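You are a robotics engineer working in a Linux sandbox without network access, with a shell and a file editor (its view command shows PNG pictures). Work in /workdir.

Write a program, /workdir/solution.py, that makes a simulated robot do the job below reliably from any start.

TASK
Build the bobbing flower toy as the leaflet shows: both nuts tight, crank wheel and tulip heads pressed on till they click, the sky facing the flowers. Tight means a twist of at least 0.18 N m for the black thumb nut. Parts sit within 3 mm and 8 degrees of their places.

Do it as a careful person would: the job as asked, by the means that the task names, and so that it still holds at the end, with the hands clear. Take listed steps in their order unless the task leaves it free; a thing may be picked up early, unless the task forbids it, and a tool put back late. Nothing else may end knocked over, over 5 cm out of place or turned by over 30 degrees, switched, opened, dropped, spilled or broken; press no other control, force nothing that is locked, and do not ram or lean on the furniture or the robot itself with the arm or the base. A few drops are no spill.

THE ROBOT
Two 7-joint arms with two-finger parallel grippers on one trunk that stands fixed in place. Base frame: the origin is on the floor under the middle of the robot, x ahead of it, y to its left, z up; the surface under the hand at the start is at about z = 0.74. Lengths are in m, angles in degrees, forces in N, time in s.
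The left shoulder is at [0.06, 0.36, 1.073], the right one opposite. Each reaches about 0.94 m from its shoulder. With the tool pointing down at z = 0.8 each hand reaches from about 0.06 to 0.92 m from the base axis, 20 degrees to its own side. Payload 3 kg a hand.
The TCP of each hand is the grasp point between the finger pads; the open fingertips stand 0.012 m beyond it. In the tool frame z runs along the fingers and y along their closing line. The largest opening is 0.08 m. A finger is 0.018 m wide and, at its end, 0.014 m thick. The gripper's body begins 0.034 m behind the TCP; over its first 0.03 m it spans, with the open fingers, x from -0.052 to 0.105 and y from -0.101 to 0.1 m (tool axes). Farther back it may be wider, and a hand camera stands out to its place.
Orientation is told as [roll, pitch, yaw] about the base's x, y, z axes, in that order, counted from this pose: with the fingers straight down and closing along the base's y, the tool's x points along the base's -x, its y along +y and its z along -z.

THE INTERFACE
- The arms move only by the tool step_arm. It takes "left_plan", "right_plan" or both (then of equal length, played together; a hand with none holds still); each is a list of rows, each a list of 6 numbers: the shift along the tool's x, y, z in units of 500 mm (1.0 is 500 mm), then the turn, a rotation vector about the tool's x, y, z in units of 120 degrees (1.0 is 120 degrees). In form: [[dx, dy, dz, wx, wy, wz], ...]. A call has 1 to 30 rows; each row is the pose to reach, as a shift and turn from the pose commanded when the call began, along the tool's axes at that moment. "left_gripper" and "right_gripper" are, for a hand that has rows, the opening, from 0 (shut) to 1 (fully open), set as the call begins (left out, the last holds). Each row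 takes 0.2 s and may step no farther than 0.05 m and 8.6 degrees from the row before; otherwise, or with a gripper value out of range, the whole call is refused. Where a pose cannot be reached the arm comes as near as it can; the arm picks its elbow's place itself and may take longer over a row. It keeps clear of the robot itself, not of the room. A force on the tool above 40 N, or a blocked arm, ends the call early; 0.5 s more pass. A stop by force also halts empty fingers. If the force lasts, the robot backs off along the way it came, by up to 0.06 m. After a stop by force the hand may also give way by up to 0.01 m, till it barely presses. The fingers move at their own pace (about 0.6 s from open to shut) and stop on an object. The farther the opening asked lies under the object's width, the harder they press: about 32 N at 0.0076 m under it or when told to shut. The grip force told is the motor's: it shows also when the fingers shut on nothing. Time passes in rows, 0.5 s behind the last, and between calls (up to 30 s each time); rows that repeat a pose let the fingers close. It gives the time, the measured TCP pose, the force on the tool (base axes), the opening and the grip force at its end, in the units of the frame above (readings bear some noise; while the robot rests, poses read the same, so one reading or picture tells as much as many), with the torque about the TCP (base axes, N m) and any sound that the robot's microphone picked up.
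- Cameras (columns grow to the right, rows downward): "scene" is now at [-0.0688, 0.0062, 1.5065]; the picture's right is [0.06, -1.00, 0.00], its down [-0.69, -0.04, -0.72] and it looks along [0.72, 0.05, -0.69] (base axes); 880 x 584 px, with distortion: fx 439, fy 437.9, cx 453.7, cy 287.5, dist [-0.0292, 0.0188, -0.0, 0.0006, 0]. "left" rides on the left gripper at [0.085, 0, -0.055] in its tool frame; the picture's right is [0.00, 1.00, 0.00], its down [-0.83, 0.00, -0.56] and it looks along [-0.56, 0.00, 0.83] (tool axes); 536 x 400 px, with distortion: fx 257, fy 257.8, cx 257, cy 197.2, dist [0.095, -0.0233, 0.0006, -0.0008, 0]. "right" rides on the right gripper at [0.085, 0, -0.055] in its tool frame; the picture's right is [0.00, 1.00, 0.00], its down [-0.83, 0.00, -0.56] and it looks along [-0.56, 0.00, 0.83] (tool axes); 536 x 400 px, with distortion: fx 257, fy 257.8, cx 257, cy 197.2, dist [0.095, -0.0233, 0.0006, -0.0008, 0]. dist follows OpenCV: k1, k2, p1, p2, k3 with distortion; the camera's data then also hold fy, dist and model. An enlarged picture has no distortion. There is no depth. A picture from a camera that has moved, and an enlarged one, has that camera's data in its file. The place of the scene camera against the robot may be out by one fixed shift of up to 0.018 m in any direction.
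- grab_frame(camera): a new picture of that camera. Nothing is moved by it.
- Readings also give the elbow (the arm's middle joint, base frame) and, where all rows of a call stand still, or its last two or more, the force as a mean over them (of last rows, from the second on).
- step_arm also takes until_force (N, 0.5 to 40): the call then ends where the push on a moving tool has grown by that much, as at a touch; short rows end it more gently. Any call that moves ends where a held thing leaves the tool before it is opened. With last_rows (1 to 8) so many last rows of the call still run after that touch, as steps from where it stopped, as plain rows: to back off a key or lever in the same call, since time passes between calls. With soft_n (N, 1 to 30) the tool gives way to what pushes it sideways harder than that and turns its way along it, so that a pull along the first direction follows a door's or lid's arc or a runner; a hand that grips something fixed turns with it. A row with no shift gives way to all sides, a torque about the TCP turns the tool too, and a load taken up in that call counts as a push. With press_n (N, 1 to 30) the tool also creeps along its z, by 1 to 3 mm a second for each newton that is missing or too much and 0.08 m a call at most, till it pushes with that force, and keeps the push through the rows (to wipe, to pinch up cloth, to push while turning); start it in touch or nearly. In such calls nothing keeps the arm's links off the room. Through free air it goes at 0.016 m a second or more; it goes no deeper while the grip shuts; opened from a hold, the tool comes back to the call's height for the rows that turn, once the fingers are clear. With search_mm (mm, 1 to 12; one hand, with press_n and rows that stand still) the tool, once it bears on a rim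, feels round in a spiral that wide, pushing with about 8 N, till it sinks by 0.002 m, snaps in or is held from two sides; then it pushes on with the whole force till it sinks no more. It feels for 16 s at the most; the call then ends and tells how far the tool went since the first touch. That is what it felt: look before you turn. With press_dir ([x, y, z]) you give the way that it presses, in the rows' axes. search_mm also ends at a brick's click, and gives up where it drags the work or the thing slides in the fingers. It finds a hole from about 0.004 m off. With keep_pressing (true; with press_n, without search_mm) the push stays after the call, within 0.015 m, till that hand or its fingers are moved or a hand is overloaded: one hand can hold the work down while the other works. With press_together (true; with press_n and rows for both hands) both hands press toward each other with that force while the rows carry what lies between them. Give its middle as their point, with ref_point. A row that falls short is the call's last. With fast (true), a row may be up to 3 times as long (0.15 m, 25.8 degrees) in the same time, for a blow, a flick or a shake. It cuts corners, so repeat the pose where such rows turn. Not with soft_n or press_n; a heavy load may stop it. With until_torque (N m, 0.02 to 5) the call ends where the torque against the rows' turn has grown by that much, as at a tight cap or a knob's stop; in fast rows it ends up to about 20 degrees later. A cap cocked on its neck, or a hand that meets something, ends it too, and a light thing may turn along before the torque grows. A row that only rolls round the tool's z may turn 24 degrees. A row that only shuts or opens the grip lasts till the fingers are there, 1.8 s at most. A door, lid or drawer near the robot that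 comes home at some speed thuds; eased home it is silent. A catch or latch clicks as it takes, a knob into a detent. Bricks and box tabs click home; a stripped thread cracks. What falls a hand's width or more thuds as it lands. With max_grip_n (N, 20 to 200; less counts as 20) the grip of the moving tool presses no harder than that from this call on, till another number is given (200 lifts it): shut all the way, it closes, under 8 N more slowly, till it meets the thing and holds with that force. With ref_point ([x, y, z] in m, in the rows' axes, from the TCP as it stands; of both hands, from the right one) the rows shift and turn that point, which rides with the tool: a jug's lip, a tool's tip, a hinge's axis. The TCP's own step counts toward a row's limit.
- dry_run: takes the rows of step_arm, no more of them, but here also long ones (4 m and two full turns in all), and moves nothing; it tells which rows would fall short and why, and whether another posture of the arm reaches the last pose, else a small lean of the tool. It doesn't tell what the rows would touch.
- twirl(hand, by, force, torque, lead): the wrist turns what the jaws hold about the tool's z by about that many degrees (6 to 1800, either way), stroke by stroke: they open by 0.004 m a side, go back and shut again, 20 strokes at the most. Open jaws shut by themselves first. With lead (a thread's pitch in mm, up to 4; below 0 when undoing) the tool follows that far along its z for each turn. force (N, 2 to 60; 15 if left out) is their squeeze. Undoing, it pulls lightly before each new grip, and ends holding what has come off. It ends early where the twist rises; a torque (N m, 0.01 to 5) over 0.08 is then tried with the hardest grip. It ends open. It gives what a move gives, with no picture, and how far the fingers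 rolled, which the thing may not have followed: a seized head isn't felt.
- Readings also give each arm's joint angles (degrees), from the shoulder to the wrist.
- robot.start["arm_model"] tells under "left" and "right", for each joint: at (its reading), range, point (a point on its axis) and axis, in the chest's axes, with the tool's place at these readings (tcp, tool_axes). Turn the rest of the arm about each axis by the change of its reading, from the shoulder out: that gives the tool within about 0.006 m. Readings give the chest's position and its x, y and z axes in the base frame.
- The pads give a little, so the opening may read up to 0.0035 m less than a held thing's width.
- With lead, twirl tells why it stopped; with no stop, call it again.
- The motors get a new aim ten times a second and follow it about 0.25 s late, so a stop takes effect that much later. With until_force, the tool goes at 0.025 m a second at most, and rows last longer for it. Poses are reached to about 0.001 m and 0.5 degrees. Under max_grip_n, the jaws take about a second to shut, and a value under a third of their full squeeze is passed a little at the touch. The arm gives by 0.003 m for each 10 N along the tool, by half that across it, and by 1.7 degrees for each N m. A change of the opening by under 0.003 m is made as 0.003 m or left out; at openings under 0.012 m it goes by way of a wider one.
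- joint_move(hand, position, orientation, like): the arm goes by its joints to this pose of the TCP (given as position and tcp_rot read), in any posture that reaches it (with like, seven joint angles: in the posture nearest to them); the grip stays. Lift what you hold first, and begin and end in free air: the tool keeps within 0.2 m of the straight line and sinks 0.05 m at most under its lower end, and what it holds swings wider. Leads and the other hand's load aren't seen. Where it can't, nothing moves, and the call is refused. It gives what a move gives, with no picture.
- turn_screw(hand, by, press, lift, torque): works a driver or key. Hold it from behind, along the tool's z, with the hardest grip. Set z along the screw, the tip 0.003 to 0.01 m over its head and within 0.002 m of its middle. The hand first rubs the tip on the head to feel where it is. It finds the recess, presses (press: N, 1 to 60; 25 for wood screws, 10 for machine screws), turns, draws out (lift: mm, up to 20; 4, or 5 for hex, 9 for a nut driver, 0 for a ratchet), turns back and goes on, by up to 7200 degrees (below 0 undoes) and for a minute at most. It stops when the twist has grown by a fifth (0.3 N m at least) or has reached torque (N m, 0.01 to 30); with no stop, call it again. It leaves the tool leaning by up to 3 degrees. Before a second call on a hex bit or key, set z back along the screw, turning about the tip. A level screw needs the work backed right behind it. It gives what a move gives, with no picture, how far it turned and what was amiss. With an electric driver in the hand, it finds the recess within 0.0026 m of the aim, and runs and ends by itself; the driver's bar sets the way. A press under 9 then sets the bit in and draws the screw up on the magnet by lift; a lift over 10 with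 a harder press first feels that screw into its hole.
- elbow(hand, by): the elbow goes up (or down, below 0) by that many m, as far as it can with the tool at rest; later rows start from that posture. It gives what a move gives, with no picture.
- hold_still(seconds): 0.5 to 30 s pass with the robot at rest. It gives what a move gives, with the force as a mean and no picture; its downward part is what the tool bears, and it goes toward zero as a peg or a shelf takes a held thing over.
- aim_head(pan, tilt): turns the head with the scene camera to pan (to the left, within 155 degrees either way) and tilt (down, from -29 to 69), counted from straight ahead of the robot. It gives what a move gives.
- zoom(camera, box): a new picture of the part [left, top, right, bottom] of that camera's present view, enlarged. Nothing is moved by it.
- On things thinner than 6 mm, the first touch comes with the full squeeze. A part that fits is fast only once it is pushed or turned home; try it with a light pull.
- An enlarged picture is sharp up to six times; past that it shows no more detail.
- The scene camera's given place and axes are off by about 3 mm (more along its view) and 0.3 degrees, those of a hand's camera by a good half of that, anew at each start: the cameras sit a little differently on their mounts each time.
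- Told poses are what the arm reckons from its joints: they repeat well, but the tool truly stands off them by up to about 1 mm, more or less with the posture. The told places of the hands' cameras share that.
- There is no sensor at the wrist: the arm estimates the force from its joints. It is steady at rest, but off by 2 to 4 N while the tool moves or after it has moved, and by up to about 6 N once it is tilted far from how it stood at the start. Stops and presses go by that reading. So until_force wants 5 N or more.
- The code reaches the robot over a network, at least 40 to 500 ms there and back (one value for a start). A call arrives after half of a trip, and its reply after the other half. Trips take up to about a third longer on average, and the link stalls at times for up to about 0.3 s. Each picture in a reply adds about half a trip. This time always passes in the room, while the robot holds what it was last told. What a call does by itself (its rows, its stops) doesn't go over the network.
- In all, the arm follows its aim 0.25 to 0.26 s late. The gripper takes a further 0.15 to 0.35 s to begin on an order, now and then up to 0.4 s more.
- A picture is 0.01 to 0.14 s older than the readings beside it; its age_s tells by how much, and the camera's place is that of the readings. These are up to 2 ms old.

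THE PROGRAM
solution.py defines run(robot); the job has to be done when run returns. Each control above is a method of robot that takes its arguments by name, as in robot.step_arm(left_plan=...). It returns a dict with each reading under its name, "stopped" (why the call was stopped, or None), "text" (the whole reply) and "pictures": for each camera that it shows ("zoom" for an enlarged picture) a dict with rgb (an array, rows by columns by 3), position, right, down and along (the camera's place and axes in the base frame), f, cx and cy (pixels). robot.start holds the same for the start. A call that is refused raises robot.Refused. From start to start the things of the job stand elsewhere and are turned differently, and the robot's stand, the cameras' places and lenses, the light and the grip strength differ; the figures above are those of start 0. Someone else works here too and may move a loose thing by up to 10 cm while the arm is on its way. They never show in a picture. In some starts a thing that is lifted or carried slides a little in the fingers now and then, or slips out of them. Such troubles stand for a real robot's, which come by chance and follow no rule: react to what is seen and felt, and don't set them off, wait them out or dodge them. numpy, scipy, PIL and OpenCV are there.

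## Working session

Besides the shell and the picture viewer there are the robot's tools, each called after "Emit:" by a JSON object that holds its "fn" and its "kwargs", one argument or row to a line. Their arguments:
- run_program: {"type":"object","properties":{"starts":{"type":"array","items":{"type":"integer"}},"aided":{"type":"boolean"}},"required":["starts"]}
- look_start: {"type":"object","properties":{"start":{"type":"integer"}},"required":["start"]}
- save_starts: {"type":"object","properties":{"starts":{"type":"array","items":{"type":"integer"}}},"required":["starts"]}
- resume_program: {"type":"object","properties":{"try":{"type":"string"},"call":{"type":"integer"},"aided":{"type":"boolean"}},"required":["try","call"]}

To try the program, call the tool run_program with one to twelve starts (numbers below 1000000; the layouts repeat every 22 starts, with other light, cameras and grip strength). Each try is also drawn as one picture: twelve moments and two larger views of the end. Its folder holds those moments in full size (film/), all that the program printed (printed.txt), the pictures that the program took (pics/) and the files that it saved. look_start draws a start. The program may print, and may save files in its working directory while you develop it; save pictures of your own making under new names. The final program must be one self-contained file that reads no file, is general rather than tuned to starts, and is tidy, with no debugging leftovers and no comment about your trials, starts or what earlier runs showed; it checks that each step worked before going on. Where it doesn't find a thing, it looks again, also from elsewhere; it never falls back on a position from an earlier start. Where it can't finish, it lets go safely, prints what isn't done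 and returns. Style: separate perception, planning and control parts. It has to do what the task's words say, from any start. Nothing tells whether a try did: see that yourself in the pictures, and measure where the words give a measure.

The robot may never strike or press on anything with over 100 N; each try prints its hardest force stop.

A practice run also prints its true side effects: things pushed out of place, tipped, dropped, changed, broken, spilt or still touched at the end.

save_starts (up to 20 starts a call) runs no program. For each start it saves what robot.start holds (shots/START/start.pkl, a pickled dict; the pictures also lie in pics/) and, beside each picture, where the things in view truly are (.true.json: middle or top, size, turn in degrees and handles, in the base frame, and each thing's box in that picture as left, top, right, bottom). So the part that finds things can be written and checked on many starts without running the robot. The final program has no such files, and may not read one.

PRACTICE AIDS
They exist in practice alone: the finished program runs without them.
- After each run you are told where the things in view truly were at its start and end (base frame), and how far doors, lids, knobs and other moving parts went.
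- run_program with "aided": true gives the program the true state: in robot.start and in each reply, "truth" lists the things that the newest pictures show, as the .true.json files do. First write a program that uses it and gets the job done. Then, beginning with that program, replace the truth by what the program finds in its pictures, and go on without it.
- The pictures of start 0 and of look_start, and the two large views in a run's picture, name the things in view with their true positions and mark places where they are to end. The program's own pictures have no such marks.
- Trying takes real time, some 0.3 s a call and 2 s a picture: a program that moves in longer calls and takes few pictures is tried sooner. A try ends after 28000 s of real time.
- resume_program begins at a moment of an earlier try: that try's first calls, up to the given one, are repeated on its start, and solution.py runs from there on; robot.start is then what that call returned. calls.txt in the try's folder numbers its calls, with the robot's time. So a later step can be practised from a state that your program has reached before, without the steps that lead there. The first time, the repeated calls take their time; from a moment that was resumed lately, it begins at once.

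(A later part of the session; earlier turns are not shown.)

```bash
cd /workdir; cat src/50_planning.py
```

```text
# ======================================================================================================
# Planning
# ======================================================================================================

DOWN = np.diag([-1.0, 1.0, -1.0, 1.0])
HANDS = ("left", "right")
SHOULDERS = {"left": np.array([0.06, 0.36, 1.073]), "right": np.array([0.06, -0.36, 1.073])}
MIDDLE_ROLL = {"left": -45.0, "right": 45.0}
WRIST_BACK, WRIST_OFFSET, LONGEST_STRETCH, WIDEST_ROLL = 0.207, 0.088, 0.708, 150.0
EYE = np.array([0.085, 0.0, -0.055])
EYE_AXES = np.array([[0.0, 1.0, 0.0], [-0.8261, 0.0, -0.5635], [-0.5635, 0.0, 0.8261]])
WIDE_OPEN = 0.08
LEAST_GAP = 0.0015


def tool_pose(position, yaw=0.0, lean=0.0):
    """The tool turned by yaw from straight down, with its fingers leaning out toward that heading."""
    return shift(position) @ turn(Z, yaw) @ turn(Y, -lean) @ DOWN


def toward_shoulder(side, tools):
    """The way from the last joint's head to the shoulder, in the tools' axes."""
    way = SHOULDERS[side] - tools[..., :3, 3] + WRIST_BACK * tools[..., :3, 2]
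    return np.einsum("...i,...ij->...j", way, tools[..., :3, :3])


def posture(side, tools):
    """How far the arm is stretched (m), its last joint is rolled from mid-range and its wrist is bent (degrees)."""
    x, y, z = np.moveaxis(toward_shoulder(side, tools), -1, 0)
    return (np.hypot(np.hypot(x, y) - WRIST_OFFSET, z), wrap(np.degrees(np.arctan2(y, x)) - MIDDLE_ROLL[side]),
            np.degrees(np.arctan2(np.hypot(x, y), -z)))


def strain(side, tools, widest_roll=WIDEST_ROLL):
    """What it costs the arm to stand at these tool poses; infinite where it can't."""
    stretch, roll, bend = posture(side, tools)
    lean = np.degrees(np.arccos(np.clip(-tools[..., 2, 2], -1, 1)))
    cost = (lean / 40) ** 2 + (np.maximum(stretch - 0.67, 0) / 0.03) ** 2 + (np.maximum(abs(roll) - 100, 0) / 40) ** 2
    able = (0.3 < stretch) & (stretch < LONGEST_STRETCH) & (abs(roll) < widest_roll) & (bend > 22) & (bend < 135)
    return np.where(able & (lean < 80), cost, np.inf)


def within_reach(side, T):
    """The pose drawn toward the shoulder as far as the arm's length asks."""
    for _ in range(3):
        excess = max(posture(side, T)[0] - LONGEST_STRETCH + 0.001, 0)
        T = shift(unit((SHOULDERS[side] - at(T)) * (1, 1, 0)) * excess) @ T
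    return T


def arm_rods(side, T):
    """The wrist and the forearm as rods: (one end, other end, radius)."""
    offset = T[:3, :3] @ unit(toward_shoulder(side, T) * (1, 1, 0))
    wrist = at(T) - WRIST_BACK * T[:3, 2] + WRIST_OFFSET * offset
    axle = 0.05 * np.cross(T[:3, 2], offset)
    return [(wrist - axle, wrist + axle, 0.056), (wrist, wrist + 0.3 * unit(SHOULDERS[side] + 0.15 * Z - wrist), 0.058)]


def finger_boxes(opening):
    one = FINGER_BOXES + (0, opening / 2, 0)
    return np.vstack([one, np.sort(one * (1, -1, 1), axis=1)])


def lowest(boxes, poses):
    """The height over the table of the boxes' lowest corner, at each pose."""
    up = poses[..., 2, :3]
    return (up @ boxes.mean(axis=1).T - abs(up) @ (boxes[:, 1] - boxes[:, 0]).T / 2).min(axis=-1) + poses[..., 2, 3] - TABLE


def arm_cloud(side, T, berth=0.02):
    """Points on a skin that lies at some distance around an arm."""
    parts = [apply(T, grid(*[steps(a - berth, b + berth, 0.016) for a, b in box.T]))
             for box in np.vstack([HAND_BOXES, finger_boxes(WIDE_OPEN)[[0, 5]]])]
    ball = unit(grid(*[(-1, -0.4, 0.4, 1)] * 3))
    parts += [a + s * (b - a) + (radius + berth) * ball for a, b, radius in arm_rods(side, T) for s in steps(0, 1, 0.1)]
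    return np.vstack(parts)


class Space:
    """What an arm has to keep clear of, as points."""

    FAR = 0.03

    def __init__(self, clouds):
        points = np.vstack(clouds)
        self.points = points[np.argsort(points[:, 2])].astype(np.float32)
        self.heights = self.points[:, 2].copy()

    def above(self, z):
        return self.points[np.searchsorted(self.heights, np.float32(z - self.FAR)):]

    def gap(self, boxes, T):
        """The distance between the points and the boxes at that pose, up to FAR."""
        to_local, boxes = inverse(T).astype(np.float32), boxes.astype(np.float32)
        local = to_local[:3, :3] @ self.above(TABLE + lowest(boxes, T)).T + to_local[:3, 3:]
        for axis in (2, 0, 1):
            low, high = boxes[:, 0, axis].min() - self.FAR, boxes[:, 1, axis].max() + self.FAR
            local = local[:, (local[axis] > low) & (local[axis] < high)]
        outside = np.maximum(np.maximum(boxes[:, 0, :, None] - local, local - boxes[:, 1, :, None]), 0)
        return float(np.sqrt((outside ** 2).sum(axis=1).min(initial=self.FAR ** 2)))

    def body_gap(self, side, T):
        """The same for hand, wrist and forearm, with the table counted in."""
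        gap = min(self.gap(HAND_BOXES, T), lowest(HAND_BOXES, T))
        for a, b, radius in arm_rods(side, T):
            bottom = min(a[2], b[2]) - radius
            points = self.above(bottom) - a
            beside = points - np.outer(np.clip(points @ (b - a) / ((b - a) @ (b - a)), 0, 1), b - a)
            gap = min(gap, np.sqrt((beside ** 2).sum(axis=1).min(initial=1)) - radius, bottom - TABLE)
        return gap

    def hand_gap(self, side, T, opening):
        return min(self.body_gap(side, T), self.gap(finger_boxes(opening), T))


def tightness(gap):
    return np.inf if gap < LEAST_GAP else (max(0.008 - gap, 0) / 0.004) ** 2


# ---- Paths

def swing_and_yaw(T):
    swing = turn_onto(-Z, T[:3, 2])
    return turn_vector(swing), heading((inverse(swing) @ T @ DOWN)[:3, 0])


def righted(T, share):
    """The tool with that share of its lean taken back."""
    swing = swing_and_yaw(T)[0]
    return turn_about(at(T), turn(swing, -share * norm(swing))) @ T


def glide(side, start, goal, step, step_turn=7.5):
    """Poses along a straight line to the goal, yawing the way round that the wrist's range allows."""
    (swing0, yaw0), (swing1, yaw1) = swing_and_yaw(start), swing_and_yaw(goal)
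    swept = wrap(heading(at(goal) - SHOULDERS[side]) - heading(at(start) - SHOULDERS[side]))
    about = posture(side, goal)[1] - posture(side, start)[1] + swept
    yawed = about + wrap(yaw1 - yaw0 - about)
    count = int(np.ceil(max(norm(at(goal) - at(start)) / step, (abs(yawed) + norm(swing1 - swing0)) / step_turn, 1)))
    poses = []
    for s in np.arange(1, count + 1) / count:
        swing = swing0 + s * (swing1 - swing0)
        poses.append(shift(at(start) + s * (at(goal) - at(start))) @ turn(swing, norm(swing))
                     @ turn(Z, yaw0 + s * yawed) @ DOWN)
    return poses


def route(side, start, goal, space, opening, load=None):
    """A low, clear way to the goal in three stretches: up, across and down. None if there is none."""
    def gap(T):
        held = space.gap(load.shape.boxes, T @ load.local) if load else Space.FAR
        return min(space.hand_gap(side, T, opening), held)

    def stretch(a, b):
        return [within_reach(side, T) for T in glide(side, a, b, 0.03)]

    def narrowest(poses, needed):
        least = Space.FAR
        for T in poses:
            least = min(least, gap(T))
            if least < needed:
                break
        return least

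    best, best_gap = None, 0.004
    least_up, least_down = (min(0.7 * gap(T), 0.008) for T in (start, goal))
    for righting, back, rise in itertools.product((0, 0.5), (0, 0.06, 0.15), (0, 0.025, 0.05, 0.08, 0.12, 0.16, 0.21, 0.27)):
        top = max(start[2, 3], goal[2, 3]) + rise
        first, last = (within_reach(side, shift(-back, 0, top - T[2, 3]) @ righted(T, righting)) for T in (start, goal))
        up, across, down = stretch(start, first), stretch(first, last), stretch(last, goal)
        if top > 1.25 or np.isinf(strain(side, np.array(across), WIDEST_ROLL + 10)).any():
            continue
        width = narrowest(across, best_gap)
        if width > best_gap and narrowest(up, least_up) >= least_up and narrowest(down, least_down) >= least_down:
            best, best_gap = (up, across, down), width
            if width > 0.02:
                break
    return best


# ---- Grips

class Station:
    """A pose of a part, and the straight way and its length by which the part leaves or comes to it.

    Square: the fingers have to point along that way. Short: how far the part has yet to drop from there.
    Spares: by how much the open fingers may stand wider than the part."""

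    def __init__(self, pose, way=Z, length=0.015, cost=0.0, square=False, short=0.0, spares=(0.022, 0.013, 0.007)):
        self.pose, self.way, self.length, self.cost = pose, way, length, cost
        self.square, self.short, self.spares = square, short, spares


def first_station(thing):
    """Where a thing is taken. The sky leans back in its rack, and the closing fingers tip it forward."""
    if thing.kind is SKY and thing.root.kind is RACKS[2][0]:
        righted = thing.parent.pose @ SKY_RIGHTED
        return Station(righted, righted[:3, 2], 0.03, spares=(0.06,))
    raised = apply(thing.pose, thing.shape.cloud)[:, 2].min() > TABLE + 0.004
    return Station(thing.pose, length=0.05 if thing.root.kind is BASE else 0.035 if raised else 0.015)


class Grip:
    """How one hand stands at a part at a station, how wide it opens there and how it backs away when empty."""

    def __init__(self, side, tool, width, station, space, own):
        self.side, self.tool, self.width, self.station = side, tool, width, station
        self.opening, self.back, self.cost = None, None, np.inf
        carried = [shift(station.way * station.length * part) @ tool for part in (0.33, 0.67, 1)]
        body = min(space.body_gap(side, tool), own.gap(HAND_BOXES, tool))
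        if body < LEAST_GAP or np.isinf(strain(side, carried[-1])):
            return
        fingers = {}
        for spare in station.spares:
            opening = min(width + spare, WIDE_OPEN)
            boxes = finger_boxes(opening)
            if lowest(boxes, tool) > 0.001:
                fingers[opening] = min(space.gap(boxes, tool), own.gap(boxes, tool) + 0.001)
        if not fingers or max(fingers.values()) < LEAST_GAP:
            return
        self.opening = max(fingers, key=fingers.get)
        gap = min(body, fingers[self.opening], *(space.hand_gap(side, T, width) for T in carried))
        for way in (-tool[:3, 2], unit(Z - tool[:3, 2]), Z):
            poses = [shift(way * length) @ tool for length in (0.012, 0.025, 0.04, 0.055)]
            if gap >= LEAST_GAP and np.isfinite(strain(side, poses[-1])):
                cost = tightness(min(gap, *(min(space.hand_gap(side, T, self.opening), own.gap(HAND_BOXES, T),
                                                own.gap(finger_boxes(self.opening), T) + 0.001) for T in poses)))
                if cost < self.cost - 0.2:
                    self.cost, self.back = cost, way * 0.055
                if cost < tightness(gap) + 0.2:
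                    break


def grasps(holds):
    """Tool poses in a part's frame all round each hold's closing line, with their widths and costs."""
    poses, widths, costs = [], [], []
    for point, line, width, cost, *only in holds:
        way = only[0] if only else np.cross(unit(np.cross(line, Z if abs(line[2]) < 0.9 else X)), line)
        frame = at_mm(*point)
        frame[:3, :3] = np.column_stack([np.cross(line, way), line, way])
        around = [frame @ T @ flip for T in spins(Y, 360 if only else 15) for flip in spins(Z, 180)]
        poses, widths, costs = poses + around, widths + [width * MM] * len(around), costs + [cost] * len(around)
    return np.array(poses), np.array(widths), np.array(costs)


def plan_carries(kind, start, goals, stops, space, count, holding=None, hands=HANDS):
    """The cheapest chain of so many carries from the start to one of the goals, as pairs of grips; or None.

    Between two carries the part rests at one of the stops. A part that is in a hand already comes with
    holding: (side, tool pose in the part's frame, width). Clearances are checked only for the chain in the lead."""
    if count > 1 and not stops:
        return None
    poses, widths, costs = grasps(kind.holds)
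    if holding:
        poses, widths, costs = np.vstack([poses, [holding[1]]]), np.append(widths, holding[2]), np.append(costs, 0)
    stations = [start, *goals, *(stops if count > 1 else ())]
    table = np.empty((len(stations), len(HANDS), len(poses), len(kind.twins)), np.float32)
    for index, station in enumerate(stations):
        tools = station.pose @ kind.twins[None] @ poses[:, None]
        able = (lowest(finger_boxes(0.02), tools) > 0.001) & (lowest(HAND_BOXES, tools) > LEAST_GAP)
        if station.square:
            able &= -tools[..., :3, 2] @ station.way > np.cos(np.radians(5))
        for hand, side in enumerate(HANDS):
            table[index, hand] = np.where(able & (side in hands), strain(side, tools), np.inf) + costs[:, None] / 2 + station.cost
    grips = {}
    if holding:
        table[0], table[1:, 1 - HANDS.index(holding[0]), -1] = np.inf, np.inf
        table[0, HANDS.index(holding[0]), -1, 0] = 0
        grips[0, HANDS.index(holding[0]), len(poses) - 1, 0] = None
    cheapest = table.min(axis=-1).reshape(len(stations), -1)
    ends = np.arange(1, 1 + len(goals))
    layers = [np.array([0])] + [np.arange(1 + len(goals), len(stations))] * (count - 1) + [ends]
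    own = {}
    for _ in range(1500):
        chain = cheapest_chain(cheapest, layers)
        if chain is None:
            return None
        entries = [(index, *divmod(column, len(poses))) for index, column in chain]
        entries = [(*entry, int(table[entry].argmin())) for entry in entries]
        unchecked = [entry for entry in entries if entry not in grips]
        if not unchecked:
            return [(grips[a], grips[b]) for a, b in zip(entries[::2], entries[1::2])]
        for index, hand, grasp, twin in unchecked:
            station = stations[index]
            if index not in own:
                own[index] = Space([apply(station.pose, kind.shape.cloud)])
            grip = Grip(HANDS[hand], station.pose @ kind.twins[twin] @ poses[grasp], widths[grasp], station, space, own[index])
            grips[index, hand, grasp, twin] = grip
            table[index, hand, grasp, twin] += grip.cost
            cheapest[index, hand * len(poses) + grasp] = table[index, hand, grasp].min()
    return None


def cheapest_chain(costs, layers):
    """Through one station of each layer, keeping a grasp (column) from each to the next: [(station, column), ...]."""
    total, trail = np.zeros(1), []
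    for here, there in zip(layers, layers[1:]):
        taken = total[:, None] + costs[here]
        brought = taken.min(axis=0) + costs[there]
        trail.append((here[taken.argmin(axis=0)], there, brought.argmin(axis=1)))
        total = brought.min(axis=1)
    if not np.isfinite(total).any():
        return None
    station, chain = layers[-1][total.argmin()], []
    for origins, there, columns in reversed(trail):
        column = int(columns[np.flatnonzero(there == station)[0]])
        chain = [(int(origins[column]), column), (int(station), column)] + chain
        station = origins[column]
    return chain


def resting_places(kind, space, count=2):
    """Stations on free spots of the table where a part can be put down to be taken anew."""
    spots = grid(steps(0.56, 0.76, 0.02), steps(-0.4, 0.4, 0.02))
    room = cKDTree(space.points[space.heights < TABLE + 0.2][::3, :2]).query(spots)[0] - kind.shape.radius
    costs = (np.maximum(0.05 - room, 0) / 0.025) ** 2 + np.hypot(spots[:, 0] - 0.58, spots[:, 1]) * 6
    costs[(room < 0.006) | (spots[:, 0] - kind.shape.radius < 0.51)] = np.inf
    stations = []
    for _ in range(count):
        k = costs.argmin()
        if np.isfinite(costs[k]):
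            stations += [Station(shift(*spots[k], 0) @ turn(Z, yaw) @ T, cost=costs[k] / 2)
                         for T, period in kind.rests[:kind.steady] for yaw in range(0, period, 45)]
            costs[np.linalg.norm(spots - spots[k], axis=1) < 0.1] = np.inf
    return stations


# ---- Sliding things within reach

def nudged(T, ahead, aside, yaw):
    """Poses on the table within these ranges of a pose: along x, along y, and turned either way."""
    return np.array([shift(x, y, 0) @ turn_about(at(T), turn(Z, angle)) @ T
                     for x, y, angle in grid(steps(*ahead, 0.005), steps(*aside, 0.01), steps(-yaw, yaw, 3))])


def room_around(shape, T, spots):
    """How far the nearest of the spots lies outside a thing's footprint; below 0 if one lies within."""
    outside = abs((spots - T[:2, 3]) @ T[:2, :2]) - shape.boxes[0, 1, :2]
    return (np.linalg.norm(np.maximum(outside, 0), axis=1) + np.minimum(outside.max(axis=1), 0)).min()


def shadow(points, height, step):
    return np.unique(np.round(points[points[:, 2] < TABLE + height, :2] / step), axis=0) * step


def effort(side, tools):
    """The strain at these tool poses, going on smoothly where they are out of reach."""
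    return np.minimum(strain(side, tools), 12) + (np.maximum(posture(side, tools)[0] - 0.675, 0) / 0.012) ** 2


def roomy_pose(shape, start, poses, costs, space):
    """The cheapest of the poses to which a thing can slide without touching anything; room around it counts too."""
    taken = shadow(space.points, 0.1, 0.003)

    def room(T):
        return room_around(shape, T, taken)

    best, least, needed = start, np.inf, min(room(start) - 0.001, 0.006)
    for k in np.argsort(costs):
        if costs[k] >= least:
            break
        cost = costs[k] + (max(0.015 - room(poses[k]), 0) / 0.006) ** 2
        if cost < least and all(room(between(start, poses[k], share)) > needed for share in steps(0.2, 1, 0.2)):
            best, least = poses[k], cost
    return best


def building_site(base, space):
    """A free pose for the toy at which each hand reaches its stud from straight above, with room for the crank."""
    poses = nudged(base, (-0.12, 0.02), (-0.06, 0.06), 24)
    costs = np.linalg.norm(poses[:, :2, 3] - base[:2, 3], axis=1) * 5 + (poses[:, 0, 0] / 0.25) ** 2
    for side, stud in zip(HANDS, STUDS):
        costs += effort(side, poses @ at_mm(*stud, 135) @ DOWN)
    room = cKDTree(shadow(space.points, 0.1, 0.003)).query((poses @ at_mm(150, 0, 0))[:, :2, 3])[0]
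    return roomy_pose(BASE.shape, base, poses, costs + (np.maximum(0.055 - room, 0) / 0.018) ** 2, space)


def giving_way(rack, home, space):
    """A pose for a rack, hardly off its home, that leaves the most room behind it."""
    poses = nudged(home, (-0.04, 0), (-0.01, 0.01), 15)
    costs = np.array([apply(T, rack.shape.corners)[:, 0].max() / 0.004 + abs(T[1, 3] - home[1, 3]) / 0.01 for T in poses])
    return roomy_pose(rack.shape, rack.pose, poses, costs, space)


def away_from(root, thing, space):
    """A pose near by for the toy or a rack that leaves the fingers room round a thing beside it."""
    poses = nudged(root.pose if root.kind is BASE else root.home, (-0.03, 0.03), (-0.03, 0.03), 9)
    spots = shadow(apply(thing.pose, thing.shape.cloud), 0.1, 0.004)
    costs = np.array([max(0.035 - room_around(root.shape, T, spots), 0) / 0.003 + norm(at(T) - at(root.pose)) / 0.02
                      for T in poses])
    return roomy_pose(root.shape, root.pose, poses, costs, space)


def usable_grasps(kind, seat, toy):
    """The grasps of a part that keep the hand clear of it and of the toy's points when it stands in its seat."""
    tools, widths, costs = grasps(kind.holds)
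    space = Space([apply(shift(0, 0, TABLE) @ inverse(seat), toy), kind.shape.cloud + (0, 0, TABLE)])
    clear = [tool[2, 2] < -0.3 and space.gap(HAND_BOXES, shift(0, 0, TABLE) @ tool) > 0.004 for tool in tools]
    return tools[clear], costs[clear]


def carrying_effort(grasping, starts, goals):
    """For each start and each goal of a part, the left arm's least effort with one of these grasps at both."""
    tools, costs = grasping
    at_start, at_goal = (effort("left", np.reshape(poses, (-1, 1, 4, 4)) @ tools) for poses in (starts, goals))
    return (at_start[:, None] + at_goal[None] + costs).min(axis=-1)


def swung_in(rack, base, toy, space):
    """Where the sky's rack gets when it is pulled by the fence's left end till the left hand reaches the sky."""
    angles = steps(0, 21, 1.5)
    poses = np.array([rack.pose @ turn_about((0.115, 0, 0), turn(Z, angle)) for angle in angles])
    sites = nudged(base, (0, 0), (-0.04, 0), 6)
    efforts = carrying_effort(usable_grasps(SKY, base @ SKY_SLOT, toy), poses @ SKY_RIGHTED, sites @ SKY_SLOT)
    costs = efforts.min(axis=1) + angles / 10 + 1.5 * (angles > 0)
    costs[[norm(at(T) - at(rack.home)) > 0.043 or norm(turn_vector(inverse(rack.home) @ T)) > 25 for T in poses]] = np.inf
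    return roomy_pose(rack.shape, rack.pose, poses, costs, space)


def finishing_site(base, rack, toy, space):
    """A free pose for the toy that leaves the left hand room to take the fence, and has both slots in its reach."""
    poses, fence = nudged(base, (-0.04, 0.04), (-0.14, 0.02), 18), rack @ FENCE_IN_RACK
    fence_grasp = grasps([picket_hold(1, 27, 45)])[0][0]
    needed = shadow(arm_cloud("left", fence @ fence_grasp, 0), 0.16, 0.012)
    costs = np.array([(max(-room_around(BASE.shape, T, needed), 0) / 0.012) ** 2 + 5 * norm(at(T) - at(base)) for T in poses])
    costs += effort("left", poses @ FENCE_SLOT @ fence_grasp) + (poses[:, 0, 0] / 0.25) ** 2
    costs += carrying_effort(usable_grasps(SKY, base @ SKY_SLOT, toy), rack @ SKY_RIGHTED, poses @ SKY_SLOT)[0]
    return roomy_pose(BASE.shape, base, poses, costs, space)


# ---- Points of view

def visible_outline(eye, scope, shapes, others):
    """For each of the placed shapes, how many of its outline's points within a scope (centre, radius) the eye sees."""
    target, radius = scope
    along = unit(target - eye)
    right = unit(np.cross(along, Z))
    camera = Camera(eye, [right, np.cross(along, right), along], 40 * norm(target - eye) / radius, (40, 40), (80, 80))
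    return [len(Outline(camera, *placed, [p for p in shapes if p is not placed] + others, 400).points) for placed in shapes]


def view_worth(eye, scope, first_eye, shapes, others):
    """What a second picture from that eye adds to one from the first."""
    crossing = np.sin(np.radians(angle_between(scope[0] - eye, scope[0] - first_eye)))
    return crossing * np.prod(np.minimum(visible_outline(eye, scope, shapes, others), 80) / 80) ** (1 / len(shapes))


def looking(target, yaw, dip, distance):
    """The tool pose at which a hand's camera looks at the target with that heading and dip."""
    T = tool_pose((0, 0, 0), yaw, 36 - dip)
    return shift(target - distance * apply(turn(Z, yaw) @ turn(Y, dip), X) - apply(T, EYE)) @ T


def lookouts(side, scope, first_eye, shapes, others, space):
    """Clear tool poses from which a hand's camera sees the scope well, the best first, with their worth."""
    (target, radius), options = scope, []
    for yaw, dip, distance in grid(range(-165, 180, 15), (18, 30, 45), 1.25 * radius + np.array([0.21, 0.28, 0.36])):
        T = looking(target, yaw, dip, distance)
        crossing = np.sin(np.radians(angle_between(target - apply(T, EYE), target - first_eye)))
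        options.append((crossing, (1.2 - distance) / (1 + 0.2 * float(strain(side, T))), T))
    found = []
    for crossing, ease, T in sorted(options, key=lambda option: -option[0] * option[1]):
        if len(found) == 24 or crossing * ease <= max([0] + [worth for worth, _ in found]):
            break
        if space.hand_gap(side, T, WIDE_OPEN) > 0.02:
            found.append((ease * view_worth(apply(T, EYE), scope, first_eye, shapes, others), T))
    return sorted(found, key=lambda option: -option[0])
```

```bash
cd /workdir; cat src/70_job.py src/80_steps.py
```

```text
# ======================================================================================================
# The job
# ======================================================================================================

PARKED = {"left": tool_pose((0.40, 0.55, 1.0), -25), "right": tool_pose((0.40, -0.55, 1.0), 25)}
PARKED_JOINTS = [-22, -25, -8, 152, -4, 53, -51]
HOVER, STANDOFF = 0.005, 0.035
TOY_PLAY = (3, 3, 0.7, 0.2, 0.2, 1)


def ball(centre, radius):
    return centre + radius * np.vstack([np.eye(3), -np.eye(3)])


def corners_of(things, margin=0.008):
    return np.vstack([ball(corner, margin) for thing in things for corner in apply(thing.pose, thing.shape.corners)])


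class Handler:
    """Finds things, takes them, carries them and puts them down."""

    def __init__(self, robot):
        self.rig, self.world = Rig(robot), World()
        self.arms, self.upset = self.rig.arms, False

    # ---- Getting about

    def space(self, arm=None, without=()):
        loads = [each.load for each in self.arms.values() if each is arm]
        return Space(self.world.clouds([*without, *loads]) + ([arm_cloud(arm.other.side, arm.other.pose)] if arm else []))

    def travel(self, arm, goal, opening=None, tolerance=0.012):
        """Takes a hand to a pose by a clear way."""
        stretches = route(arm.side, arm.pose, goal, self.space(arm), opening or arm.opening, arm.load)
        if stretches is None:
            raise Mishap(f"there is no clear way for the {arm.side} hand")
        poses = [T for stretch in stretches for T in stretch + stretch[-1:]]
        arm.run(poses + poses[-1:] * 2, opening)
        if norm(at(arm.pose) - at(goal)) > tolerance:
            raise Mishap(f"the {arm.side} hand fell short of its goal")

    def park(self, *arms):
        """Takes hands out of the way, and brings their elbows up again, as these wander from move to move."""
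        for arm in arms:
            if norm(at(arm.pose) - at(PARKED[arm.side])) > 0.02:
                self.travel(arm, PARKED[arm.side], None if arm.load else WIDE_OPEN, 0.15)
            for _ in range(3):
                if abs(arm.joints - PARKED_JOINTS).max() > 25 and not arm.unwind(PARKED[arm.side], PARKED_JOINTS):
                    arm.raise_elbow()

    def recover(self):
        """Backs the hands out of wherever they were working, and looks at everything anew."""
        for arm in sorted(self.arms.values(), key=lambda arm: arm.load is None):
            if arm.engaged and arm.load:
                station = arm.engaged.station
                if arm.line(shift(station.way * station.length) @ arm.pose, 0.004, until_force=15):
                    arm.engaged = None
            if arm.engaged:
                self.withdraw(arm)
        self.survey()
        self.upset = False

    # ---- Looking

    def overview(self):
        (x, y), (dx, dy) = WORK_AREA
        return self.rig.look("scene", np.vstack([grid((x - dx, x + dx), (y - dy, y + dy), [TABLE]), (x + dx, y, TABLE + 0.25)]))

    def calibrate_hand(self, arm):
        """Finds how a hand's camera sits, from its own fingers seen against the table."""
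        for x, y in ((0.52, 0.33), (0.48, 0.25), (0.56, 0.4)):
            T = tool_pose((x, y * np.sign(SHOULDERS[arm.side][1]), 1.02), lean=-12)
            arm.run(glide(arm.side, arm.pose, T, 0.04) + [T] * 4, WIDE_OPEN)
            view = self.rig.look(arm.side, apply(arm.pose, grid((-0.02, 0.02), (-0.06, 0.06), [0])))
            error = mount_error(view, arm.fingers)
            if error is not None:
                self.rig.sensors[arm.side].error = error @ arm.pose[:3, :3]
                arm.run(glide(arm.side, arm.pose, PARKED[arm.side], 0.04))
                return
        raise Mishap(f"the {arm.side} camera doesn't show its fingers")

    def calibrate_head(self):
        """Finds how the head's camera sits, from the toy's base as a hand's camera sees it."""
        base, arm = self.world.base, self.arms["right"]
        if not find(self.world, base, [self.overview()]):
            raise Mishap("the base isn't in sight")
        head = self.rig.look("scene", corners_of([base], 0.02), 0.015)
        rough, views = base.pose, []
        for yaw in (0, 70):
            T = shift(base.middle[0], base.middle[1], 1.0) @ turn(Z, yaw) @ shift(-0.14, 0, 0) @ DOWN
            self.travel(arm, within_reach(arm.side, T))
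            views.append(self.rig.look(arm.side, corners_of([base], 0.03)))
        self.park(arm)
        if not track(self.world, base, views, spread=(10, 10, 1, 0.2, 0.2, 10)):
            raise Mishap("the base isn't in sight")
        self.rig.sensors["scene"].error += at(base.pose) - at(rough)
        head.origin = head.origin + at(base.pose) - at(rough)
        fixed = Guess(base.shape, base.pose, base.pose, np.zeros(6))
        fit([fixed], [head])
        self.rig.sensors["scene"].error += fixed.camera_shifts["scene"]

    def survey(self):
        """Brings the place of everything on the table up to date, as the head sees it."""
        self.park(*self.arms.values())
        world, views = self.world, [self.overview()]

        def astray(root):
            in_view = len(Outline(views[0], root.shape, root.pose, world.placed([root])).points) >= 25
            return in_view and not track(world, root, views, far=0.01)

        missing = [thing for thing in world.things if thing.parent is None and (not thing.known or astray(thing))]
        for root in missing:
            if root.kind.holds:
                root.forget()
        for root in missing:
            find(world, root, views)

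    def look_about(self, area):
        """Pictures of an area from above and from several sides, the hands' first."""
        (x, y), half = area
        points, views = grid((x - half[0], x + half[0]), (y - half[1], y + half[1]), (TABLE, TABLE + 0.1)), []
        for side, yaw, dip in (("right", 65, 52), ("right", 140, 68), ("left", -65, 52), ("left", -140, 68)):
            arm = self.arms[side]
            T = within_reach(side, looking(np.array([x, y, TABLE + 0.02]), yaw, dip, 0.42))
            if not arm.other.load and route(side, arm.pose, T, self.space(arm), WIDE_OPEN):
                self.park(arm.other)
                self.travel(arm, T, WIDE_OPEN, 0.05)
                views.append(self.rig.look(side, points, 0.001))
        self.park(*self.arms.values())
        return views + [self.rig.look("scene", points, 0.002)]

    def locate(self, root):
        """Searches the table piece by piece for a thing that the head hasn't found, first where it was last seen."""
        spots = list(grid((0.63, 0.83), (-0.12, 0.12, -0.36, 0.36)))
        if root.last_seen is not None:
            last = np.clip(root.last_seen[:2], (0.6, -0.45), (0.85, 0.45))
            spots = [last] + sorted(spots, key=lambda spot: norm(spot - last))
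        for spot in spots:
            area = (spot, (0.14, 0.14))
            views = self.look_about(area)
            if root.kind.holds and len(views) > 1 and find_fallen(self.world, root, views, area):
                return
            if any(find(self.world, root, [view, *views[:k], *views[k + 1:]], area) for k, view in enumerate(views[:2])):
                return
        raise Mishap(f"the {root.kind.name} can't be found")

    def sight(self, thing, arm):
        """Corrects a standing thing's pose with a hand's camera."""
        world, root = self.world, thing.root
        views = [self.rig.look(arm.side, corners_of([thing], 0.012 if thing is root else 0.025))]
        stem = next((part for part in world.moving_parts() if part.kind in STEMS and thing.rides_on(part)), None)
        if stem:
            track_stem(world, stem, views)
        elif not track(world, root, views, far=0.02):
            raise Mishap(f"the {root.kind.name} isn't where it was")
        if thing not in (root, stem):
            guess = refit(world, thing, views, SEATED if root is world.base else (1, 1, 0.3, 2, 2, 2))
            if not trusted(guess):
                thing.forget()
                raise Mishap(f"the {thing.kind.name} isn't where it was")
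            thing.pose = guess.pose

    def sight_load(self, arm):
        thing = arm.load
        if not track_held(self.world, thing, arm.pose, [self.rig.look(arm.side, corners_of([thing], 0.015))]):
            raise Mishap(f"the {thing.kind.name} can't be made out in the fingers")

    def eyes_on(self, arm, scope, things):
        """The cameras to watch a hand's work with: its own, and the head's or the other hand's, brought to the side."""
        helper, first = arm.other, self.rig.camera(arm.side).origin
        shapes = [(thing.shape, thing.pose) for thing in things]
        others = self.world.placed(things) + arm.links
        by_head = 0.6 * view_worth(self.rig.camera("scene").origin, scope, first, shapes, others + helper.links)
        if not helper.engaged:
            for worth, T in lookouts(helper.side, scope, first, shapes, others, self.space(helper))[:3]:
                if worth > max(by_head, 0.1) and route(helper.side, helper.pose, T, self.space(helper), WIDE_OPEN):
                    self.travel(helper, T, WIDE_OPEN)
                    return [arm.side, helper.side]
        return [arm.side, "scene"] if by_head > 0.1 else [arm.side]

    # ---- Taking and letting go

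    def plan(self, thing, goals):
        """The first carry of the shortest chain that brings a thing to one of the goals."""
        arm, space = thing.parent, self.space(without=[thing])
        holding = (arm.side, inverse(thing.local), arm.load_width) if isinstance(arm, Arm) else None
        stops = resting_places(thing.kind, space)
        for count in (1, 2, 3):
            chain = plan_carries(thing.kind, first_station(thing), goals, stops, space, count, holding)
            if chain:
                return chain[0]
        if thing.parent is None:
            self.give_room(thing)
        raise Mishap(f"no hand can bring the {thing.kind.name} to its place")

    def reach_for(self, thing, grip):
        """Brings the open fingers round a thing."""
        arm, believed = self.arms[grip.side], thing.pose

        def tool():
            return thing.kind.like(thing.pose, believed) @ inverse(believed) @ grip.tool

        if not arm.other.engaged:
            self.park(arm.other)
        if abs(arm.joints[2]) > 45:
            self.park(arm)
        self.travel(arm, shift(grip.back) @ grip.tool, grip.opening)
        self.sight(thing, arm)
        if norm(at(tool()) - at(grip.tool)) > 0.015:
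            raise Mishap(f"the {thing.kind.name} has been moved")
        arm.line(shift(grip.back * 0.8) @ tool(), settle=False)
        arm.engaged = grip
        arrived = arm.line(tool(), until_force=8)
        self.sight(thing, arm)
        if not arrived or norm(at(tool()) - at(arm.pose)) > 0.005:
            raise Mishap(f"the fingers didn't get round the {thing.kind.name}")
        if norm(at(tool()) - at(arm.pose)) > 0.001:
            arm.line(tool(), 0.002, until_force=8)
        return arm

    def pinch(self, thing, grip):
        arm = self.reach_for(thing, grip)
        if not arm.grip(grip.width):
            raise Mishap(f"the fingers didn't close on the {thing.kind.name}")
        return arm

    def take(self, thing, grip):
        arm = self.pinch(thing, grip)
        thing.attach(arm, grip.station.pose if thing.kind is SKY else None)
        arm.load, arm.load_width = thing, arm.opening
        arm.line(shift(grip.station.way * grip.station.length) @ arm.pose, 0.006, settle=False)
        arm.engaged = None

    def withdraw(self, arm, parent=None):
        """Opens the fingers and backs away."""
        grip, arm.engaged = arm.engaged, None
        if arm.load:
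            arm.load.attach(parent)
            arm.load = None
        arm.set_opening(grip.opening)
        arm.line(shift(grip.back) @ arm.pose, 0.008)

    def carry(self, grip):
        """Carries the load till it hangs in front of its station. False if it has slid in the fingers on the way."""
        arm, station = self.arms[grip.side], grip.station
        self.travel(arm, within_reach(arm.side, shift(station.way * (station.length + STANDOFF)) @ grip.tool))
        self.sight_load(arm)
        if self.has_slid(arm.load, grip):
            return False
        arm.engaged = grip
        if not arm.line(shift(station.way * station.length) @ self.tool_for(arm.load, station.pose), until_force=8):
            raise Mishap(f"the {arm.side} hand met something on its way")
        return True

    def tool_for(self, thing, pose):
        """The tool pose that puts a held thing at that pose or at the nearest of its twins."""
        return thing.kind.like(pose, thing.pose) @ inverse(thing.local)

    def has_slid(self, thing, grip):
        change = inverse(grip.tool) @ self.tool_for(thing, grip.station.pose)
        return norm(at(change)) > 0.005 or norm(turn_vector(change)) > 7

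    def bring(self, thing, goals):
        """Fetches a thing, by way of the table where one carry won't do, till it hangs in front of one of the goals."""
        for _ in range(8):
            pick, place = self.plan(thing, goals)
            if pick:
                self.take(thing, pick)
            if self.carry(place):
                if place.station in goals:
                    return thing.parent
                self.put_down(thing.parent)
        raise Mishap(f"the {thing.kind.name} doesn't get to its place")

    def put_down(self, arm):
        thing, pose = arm.load, arm.engaged.station.pose
        arm.line(shift(0, 0, -0.002) @ self.tool_for(thing, pose), 0.0015, until_force=6)
        thing.pose = thing.kind.like(pose, thing.pose)
        self.withdraw(arm)

    # ---- Holding and sliding what stands on the table

    def grips_on(self, root, holds, goal, arm=None):
        """How a hand can hold a thing that stands by itself, where it is and at a goal."""
        whole = Kind(root.kind.name, self.world.group_shape(root), [], holds=holds)
        space = self.space(arm, self.world.group(root))
        chain = plan_carries(whole, Station(root.pose), [Station(goal)], (), space, 1, hands=[arm.side] if arm else HANDS)
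        if not chain:
            raise Mishap(f"no hand can get hold of the {root.kind.name}")
        return chain[0]

    def slide(self, root, goal, holds, least=0.03):
        """Moves a thing along the table with all that rides on it."""
        start = root.pose
        if norm(apply(goal, root.shape.corners) - apply(start, root.shape.corners)) < least:
            return
        grip, last = self.grips_on(root, holds, goal)
        arm = self.pinch(root, grip)
        start, held = root.pose, inverse(root.pose) @ arm.pose
        count = 1 + int(max(norm(at(goal) - at(start)) / 0.004, norm(turn_vector(inverse(start) @ goal)) / 1.5))
        arm.run([between(start, goal, min(k / count, 1)) @ held for k in range(1, count + 3)])
        root.pose, arm.engaged = goal, last
        self.withdraw(arm)
< truncated lines 306-324 >
...take it all the way.
    pause:  how far in front of the seat the part waits to be measured.
    watch:  how far above the mouth, and how far around, the cameras watch it."""

    def __init__(self, host, local, depth, mouth=((0, 0, 0),), way=Z, spin=360, square=False, sinks=0, bites=0, drops=(0,),
                 pause=8, watch=(0, 48)):
        self.host, self.local, self.local_way, self.spin, self.square = host, local, way, spin, square
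        self.depth, self.mouth, self.sinks, self.bites, self.drops, self.pause, self.watch = (
            np.array(size) * MM for size in (depth, mouth, sinks, bites, drops, pause, watch))

    @property
    def pose(self):
        return self.host.pose @ self.local

    @property
    def way(self):
        return self.pose[:3, :3] @ self.local_way

    @property
    def entrance(self):
        return apply(self.pose, self.mouth) + self.way * self.depth

    @property
    def scope(self):
        return self.entrance.mean(axis=0) + self.way * self.watch[0], self.watch[1]

    def stations(self):
        return [Station(shift(self.way * drop) @ self.pose @ T, self.way, self.depth - drop + self.pause,
                        drop / self.depth * 2, self.square, drop) for T in spins(X, self.spin) for drop in self.drops]

    def nearest(self, thing):
        """The seated pose that comes nearest to how the thing stands."""
        pose = thing.kind.like(self.pose, thing.pose)
        return pose @ turn(X, heading((pose[:3, :3].T @ thing.pose[:3, 1])[1:]) * (self.spin < 360))

    def misfit(self, thing):
        """How far the thing stands out of the seat, beside it (m) and askew (degrees)."""
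        seated = self.nearest(thing)
        off = thing.middle - apply(seated, thing.shape.middle)
        out = off @ self.way
        return max(out, min(0, out + self.sinks)), norm(off - out * self.way), norm(turn_vector(inverse(seated) @ thing.pose))

    def holds(self, thing):
        out, beside, askew = self.misfit(thing)
        return out < 0.0025 and beside < 0.003 and askew < 7


class Builder(Handler):
    """Puts the toy together."""

    def measure(self, arm, thing, seat, eyes):
        """Measures a held thing and its seat together, in the pictures of two cameras."""
        world, host = self.world, seat.host
        (centre, radius), fingers = seat.scope, ball(at(arm.pose), 0.015)
        points = np.vstack([*[ball(point, 0.03) for point in seat.entrance], ball(centre, radius - 0.018), fingers])
        views = [self.rig.look(name, points, 0.0003 if name == arm.side else 0.0025) for name in eyes]
        if not track_held(world, thing, arm.pose, views):
            raise Mishap(f"the {thing.kind.name} can't be made out in the fingers")
        if host is world.base:
            track(world, host, views, spread=TOY_PLAY, far=0.015)
        else:
            track_stem(world, host, views)
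        apart, play = (world.moving_parts(), (2, 2, 0.7, 0.2, 0.2, 0.7)) if host is world.base else ([], (2, 2, 2, 1, 1, 0))
        guesses = [Guess(thing.shape, thing.pose, arm.pose, HELD),
                   Guess(world.group_shape(host, apart), host.pose, shift(seat.entrance.mean(axis=0)), play)]
        fit(guesses, views, world.placed([thing, *world.group(host, apart)]), 0.0015)
        if not trusted(guesses[1]):
            raise Mishap(f"the {host.kind.name} isn't where it was")
        thing.pose, host.pose = guesses[0].pose, guesses[1].pose

    def line_up(self, arm, thing, seat, eyes):
        """Brings a held thing just in front of its seat. Gives the tool pose at which it will be home."""
        for _ in range(3):
            self.measure(arm, thing, seat, eyes)
            if self.has_slid(thing, arm.engaged):
                raise Mishap(f"the {thing.kind.name} has slid in the fingers")
            home = seat.nearest(thing) @ inverse(thing.local)
            hover = shift(seat.way * (seat.depth + HOVER)) @ home
            change = inverse(arm.pose) @ hover
            arm.line(hover, 0.004, until_force=8)
            if norm(at(change)) < 0.0045 and norm(turn_vector(change)) < 2.5:
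                break
        return home

    def insert(self, arm, thing, seat, home):
        """Puts a held thing into its seat, as far as the hand can go; on a rim, the hand feels for the hole."""
        short = arm.engaged.station.short + seat.bites

        def lacking():
            return (at(arm.pose) - at(home)) @ seat.way - short

        clicks = self.rig.clicks
        arm.line(shift(seat.way * (short - 0.001)) @ home, 0.0015, until_force=7)
        if lacking() > 0.002 and arm.engaged.station.short < 0.008:
            arm.press(-seat.way, 9, search_mm=3)
        if lacking() > 0.002 and self.rig.clicks == clicks:
            raise Mishap(f"the {thing.kind.name} doesn't go in")

    def release(self, arm, seat):
        """From here on the load counts as a part of the toy, so the hand won't draw it out again."""
        if arm.load:
            arm.load.attach(seat.host)
            arm.load = None

    def click_on(self, arm, thing, seat, clicks):
        """Presses a part on, no harder than it takes to hear one click more than so many."""
        for force in (12, 17, 22, 26, 30, 30):
            if self.rig.clicks == clicks:
                arm.press(-seat.way, force, rows=8)
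        arm.press(-seat.way, 1, rows=8)
        self.release(arm, seat)
        if self.rig.clicks == clicks:
            raise Mishap(f"the {thing.kind.name} doesn't click")

    def screw(self, arm, seat):
        """Runs a nut down and tightens it; a weak grip may slip before the firmer twist is reached."""
        self.release(arm, seat)
        if not any(arm.twirl(1200, 0.12) for _ in range(4)):
            raise Mishap("the nut doesn't run down")
        if not any(arm.twirl(120, torque) for torque in (0.27, 0.27, 0.27, 0.21)):
            raise Mishap("the nut doesn't get tight")

    def steady(self, arm):
        """Holds the toy by its deck."""
        base = self.world.base
        self.pinch(base, self.grips_on(base, handholds(self.world, base), base.pose, arm)[0])

    def check(self, thing, seat, eyes):
        """Looks whether a thing that was let go sits in its seat."""
        world = self.world
        stems = [part for part in world.moving_parts() if part.kind in STEMS]
        views = [self.rig.look(name, corners_of([thing, *stems], 0.02), 0.0015) for name in eyes]
        track(world, world.base, views, [thing], TOY_PLAY, 0.015)
        for stem in stems:
            track_stem(world, stem, views)
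        if seat.bites:
            return
        spun = spins(X, 360 if seat.spin == 360 else 30)
        poses = [shift(seat.way * out) @ thing.pose @ T for T in spun for out in (0, 0.007)]
        believed, seen = thing.pose, track_seated(world, thing, poses, views)
        if seen is None:
            thing.forget()
            raise Mishap(f"the {thing.kind.name} isn't in its place")
        thing.pose = seen
        if not seat.holds(thing):
            raise Mishap(f"the {thing.kind.name} doesn't sit right")
        thing.pose = believed if thing in stems else seat.nearest(thing)

    def regrip(self, thing, seat):
        """Takes hold again of a part that is on the toy but not yet fast."""
        here = Station(thing.pose, seat.way, 0.003, square=seat.square)
        chain = plan_carries(thing.kind, here, [here], (), self.space(without=[thing]), 1)
        if not chain:
            raise Mishap(f"no hand can get hold of the {thing.kind.name}")
        return self.pinch(thing, chain[0][0])

    def install(self, thing, seat):
        """Puts a part in its seat, going on from wherever an earlier attempt has left it."""
        if not thing.known:
            self.locate(thing.root)
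        out, beside, askew = seat.misfit(thing)
        begun = not isinstance(thing.parent, Arm) and out < seat.bites + 0.0025 and beside < 0.003 and askew < 7
        if begun:
            thing.attach(seat.host)
            if not seat.bites:
                return
        clicks = self.rig.clicks
        arm = self.regrip(thing, seat) if begun else self.bring(thing, seat.stations())
        eyes = self.eyes_on(arm, seat.scope, [thing, seat.host])
        home = None if begun else self.line_up(arm, thing, seat, eyes)
        if thing.kind is CRANK:
            self.steady(arm.other)
        if not begun:
            self.insert(arm, thing, seat, home)
        if thing.kind is NUT:
            self.screw(arm, seat)
        elif seat.bites:
            self.click_on(arm, thing, seat, clicks)
        self.withdraw(arm, seat.host)
        if arm.other.engaged:
            self.withdraw(arm.other)
        thing.pose = seat.nearest(thing)
        self.check(thing, seat, eyes)
        self.park(arm.other)

    def straighten(self, leaf):
        """Turns a flower by its head till its leaves stand along the toy again; pressing the heads on spins them."""
        world, stem = self.world, leaf.parent
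        for _ in range(3):
            self.park(*self.arms.values())
            views = [self.rig.look("scene", corners_of([stem], 0.04), 0.002)]
            if not (track_stem(world, stem, views) and track_leaf(world, leaf, views)):
                raise Mishap("the leaves can't be made out")
            askew = heading((inverse(world.base.pose) @ LEAF.like(leaf.pose, world.base.pose))[:3, 0])
            if abs(askew) < 4:
                return
            height = at(next(part for part in world.group(stem) if part.kind in TULIPS).local)[2] / MM + 17
            self.slide(stem, stem.pose @ turn(Z, -askew), axial_holds(34, {height: 0}, [T[:3, 1] for T in spins(Z, 15)[:12]]), 0)

    def make_room(self, thing):
        """Slides the toy and the racks to where the hands can reach what comes next."""
        world = self.world
        base, (cradle, _, sky_rack, _) = world.base, world.racks

        def slide(root, chooser, *arguments):
            self.slide(root, chooser(*arguments, self.space(without=world.group(root))), handholds(world, root))

        if thing.kind is WALL and len(world.group(base)) > 1:
            slide(base, building_site, base.pose)
        if thing is world.of_kind(NUT)[0]:
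            slide(cradle, giving_way, cradle, cradle.home)
            slide(base, building_site, base.pose)
        if thing.kind is FENCE:
            toy = np.vstack([apply(part.pose, part.shape.cloud) for part in world.group(base)])
            slide(sky_rack, swung_in, sky_rack, base.pose, toy)
            slide(base, finishing_site, base.pose, sky_rack.pose, toy)

    def prepare(self):
        """Calibrates the cameras and finds the things on the table."""
        for arm in self.arms.values():
            self.calibrate_hand(arm)
        self.calibrate_head()
        self.survey()
        for root in self.world.racks:
            if not root.known:
                self.locate(root)

    def persist(self, step, *arguments, tries=8):
        """Tries a step till it has worked, and tells whether it has."""
        for _ in range(tries):
            try:
                if self.upset:
                    self.recover()
                step(*arguments)
                return True
            except Mishap as mishap:
                self.upset = True
                print(f"Trouble: {mishap}.")
        return False

    def put_away(self):
        """Lays down what the hands still hold, and takes them clear."""
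        for arm in self.arms.values():
            if arm.load:
                self.put_down(self.bring(arm.load, resting_places(arm.load.kind, self.space(arm))))
        self.park(*self.arms.values())

    def build(self):
        """Builds the toy, and tells which parts aren't in place."""
        left = list(leaflet_steps(self.world))
        going = self.persist(self.prepare, tries=3)
        while going and left:
            thing, seat = left[0]
            self.persist(self.make_room, thing, tries=3)
            if thing.kind is FENCE:
                for leaf in self.world.of_kind(LEAF):
                    self.persist(self.straighten, leaf, tries=2)
            going = self.persist(self.install, thing, seat)
            left = left[going:]
        self.persist(self.put_away, tries=3)
        return [thing.kind.name for thing, _ in left]


def handholds(world, root):
    """Where the toy or a rack can be pinched, as it now stands, to slide it or to steady it."""
    riders = world.group(root, [root])
    if root is world.base and world.of_kind(DECK)[0] in riders:
        return [((x, 0, z), Y, 55.7, abs(x) / 200) for x in (-118, -105, -60, 0, 60, 105, 118) for z in (98, 102)]
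    if root is world.base:
        return [((wall.local[0, 3] / MM, 0, z), Y, 55.2, (z - 60) / 33) for wall in riders if wall.kind is WALL
                for z in (60, 70, 80)]
    cradle, wall_rack, sky_rack, stem_rack = world.racks
    if root is cradle:
        return [((x, -12, 34), X, 10, 0) for x in (-82, 82)]
    if root is sky_rack:
        return [(apply(fence.local, point * MM) / MM, *rest) for fence in riders if fence.kind is FENCE
                for point, *rest in (picket_hold(-1, slant, lean) for slant in (27, 33) for lean in (60, 52, 45))]
    return [((x, 0, 26), Y, 49.6, abs(x) / 100) for x in (-80, -46, 0, 46, 80) if root is stem_rack]


def leaflet_steps(world):
    """The parts in the leaflet's order, each with its seat. In the toy's frame x runs to the right and y away."""
    base = world.base
    (camshaft,), (deck,), (crank,), (toadstool,), (fence,), (sky,) = map(
        world.of_kind, (CAMSHAFT, DECK, CRANK, TOADSTOOL, FENCE, SKY))
    stems, tulips = ([world.of_kind(kind)[0] for kind in kinds] for kinds in (STEMS, TULIPS))
    for wall, x in zip(world.of_kind(WALL), (-115, 115)):
        yield wall, Seat(base, at_mm(x, 0, 6), 14, [(0, -20, 0), (0, 20, 0)])
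    yield camshaft, Seat(base, at_mm(0, 0, 60), 38, [(-115, 0, -5), (115, 0, -5)], spin=15)
    yield deck, Seat(base, at_mm(0, 0, 92), 25, [(*stud, 0) for stud in STUDS])
    for nut, stud in zip(world.of_kind(NUT), STUDS):
        yield nut, Seat(base, at_mm(*stud, 104), 13, square=True, bites=6.3)
    yield crank, Seat(base, at_mm(125, 0, 60), 15.5, way=X, spin=45, bites=3)
    for k in (2, 0, 1):
        yield stems[k], Seat(base, at_mm(52 * (k - 1), 0, 81), 37, sinks=12)
    for k, leaf in zip((2, 0, 1), world.of_kind(LEAF)):
        yield leaf, Seat(stems[k], at_mm(0, 0, STEM_LENGTHS[k] - 44), 44, drops=(0, 10, 20, 28))
    for k in (2, 0, 1):
        yield tulips[k], Seat(stems[k], at_mm(0, 0, STEM_LENGTHS[k] - 11), 11, bites=5.5)
    yield fence, Seat(base, FENCE_SLOT, 14, [(-30, 0, 0), (30, 0, 0)], drops=(0, 5))
    yield toadstool, Seat(base, at_mm(-85, -48, 6), 14, drops=(0, 5), pause=20)
    yield sky, Seat(base, SKY_SLOT, 14, [(-45, 0, 0), (45, 0, 0)], drops=(0, 5), pause=30, watch=(100, 140))


def run(robot):
    undone = Builder(robot).build()
    print(f"Not done: {', '.join(undone)}." if undone else "The toy is built.")
```

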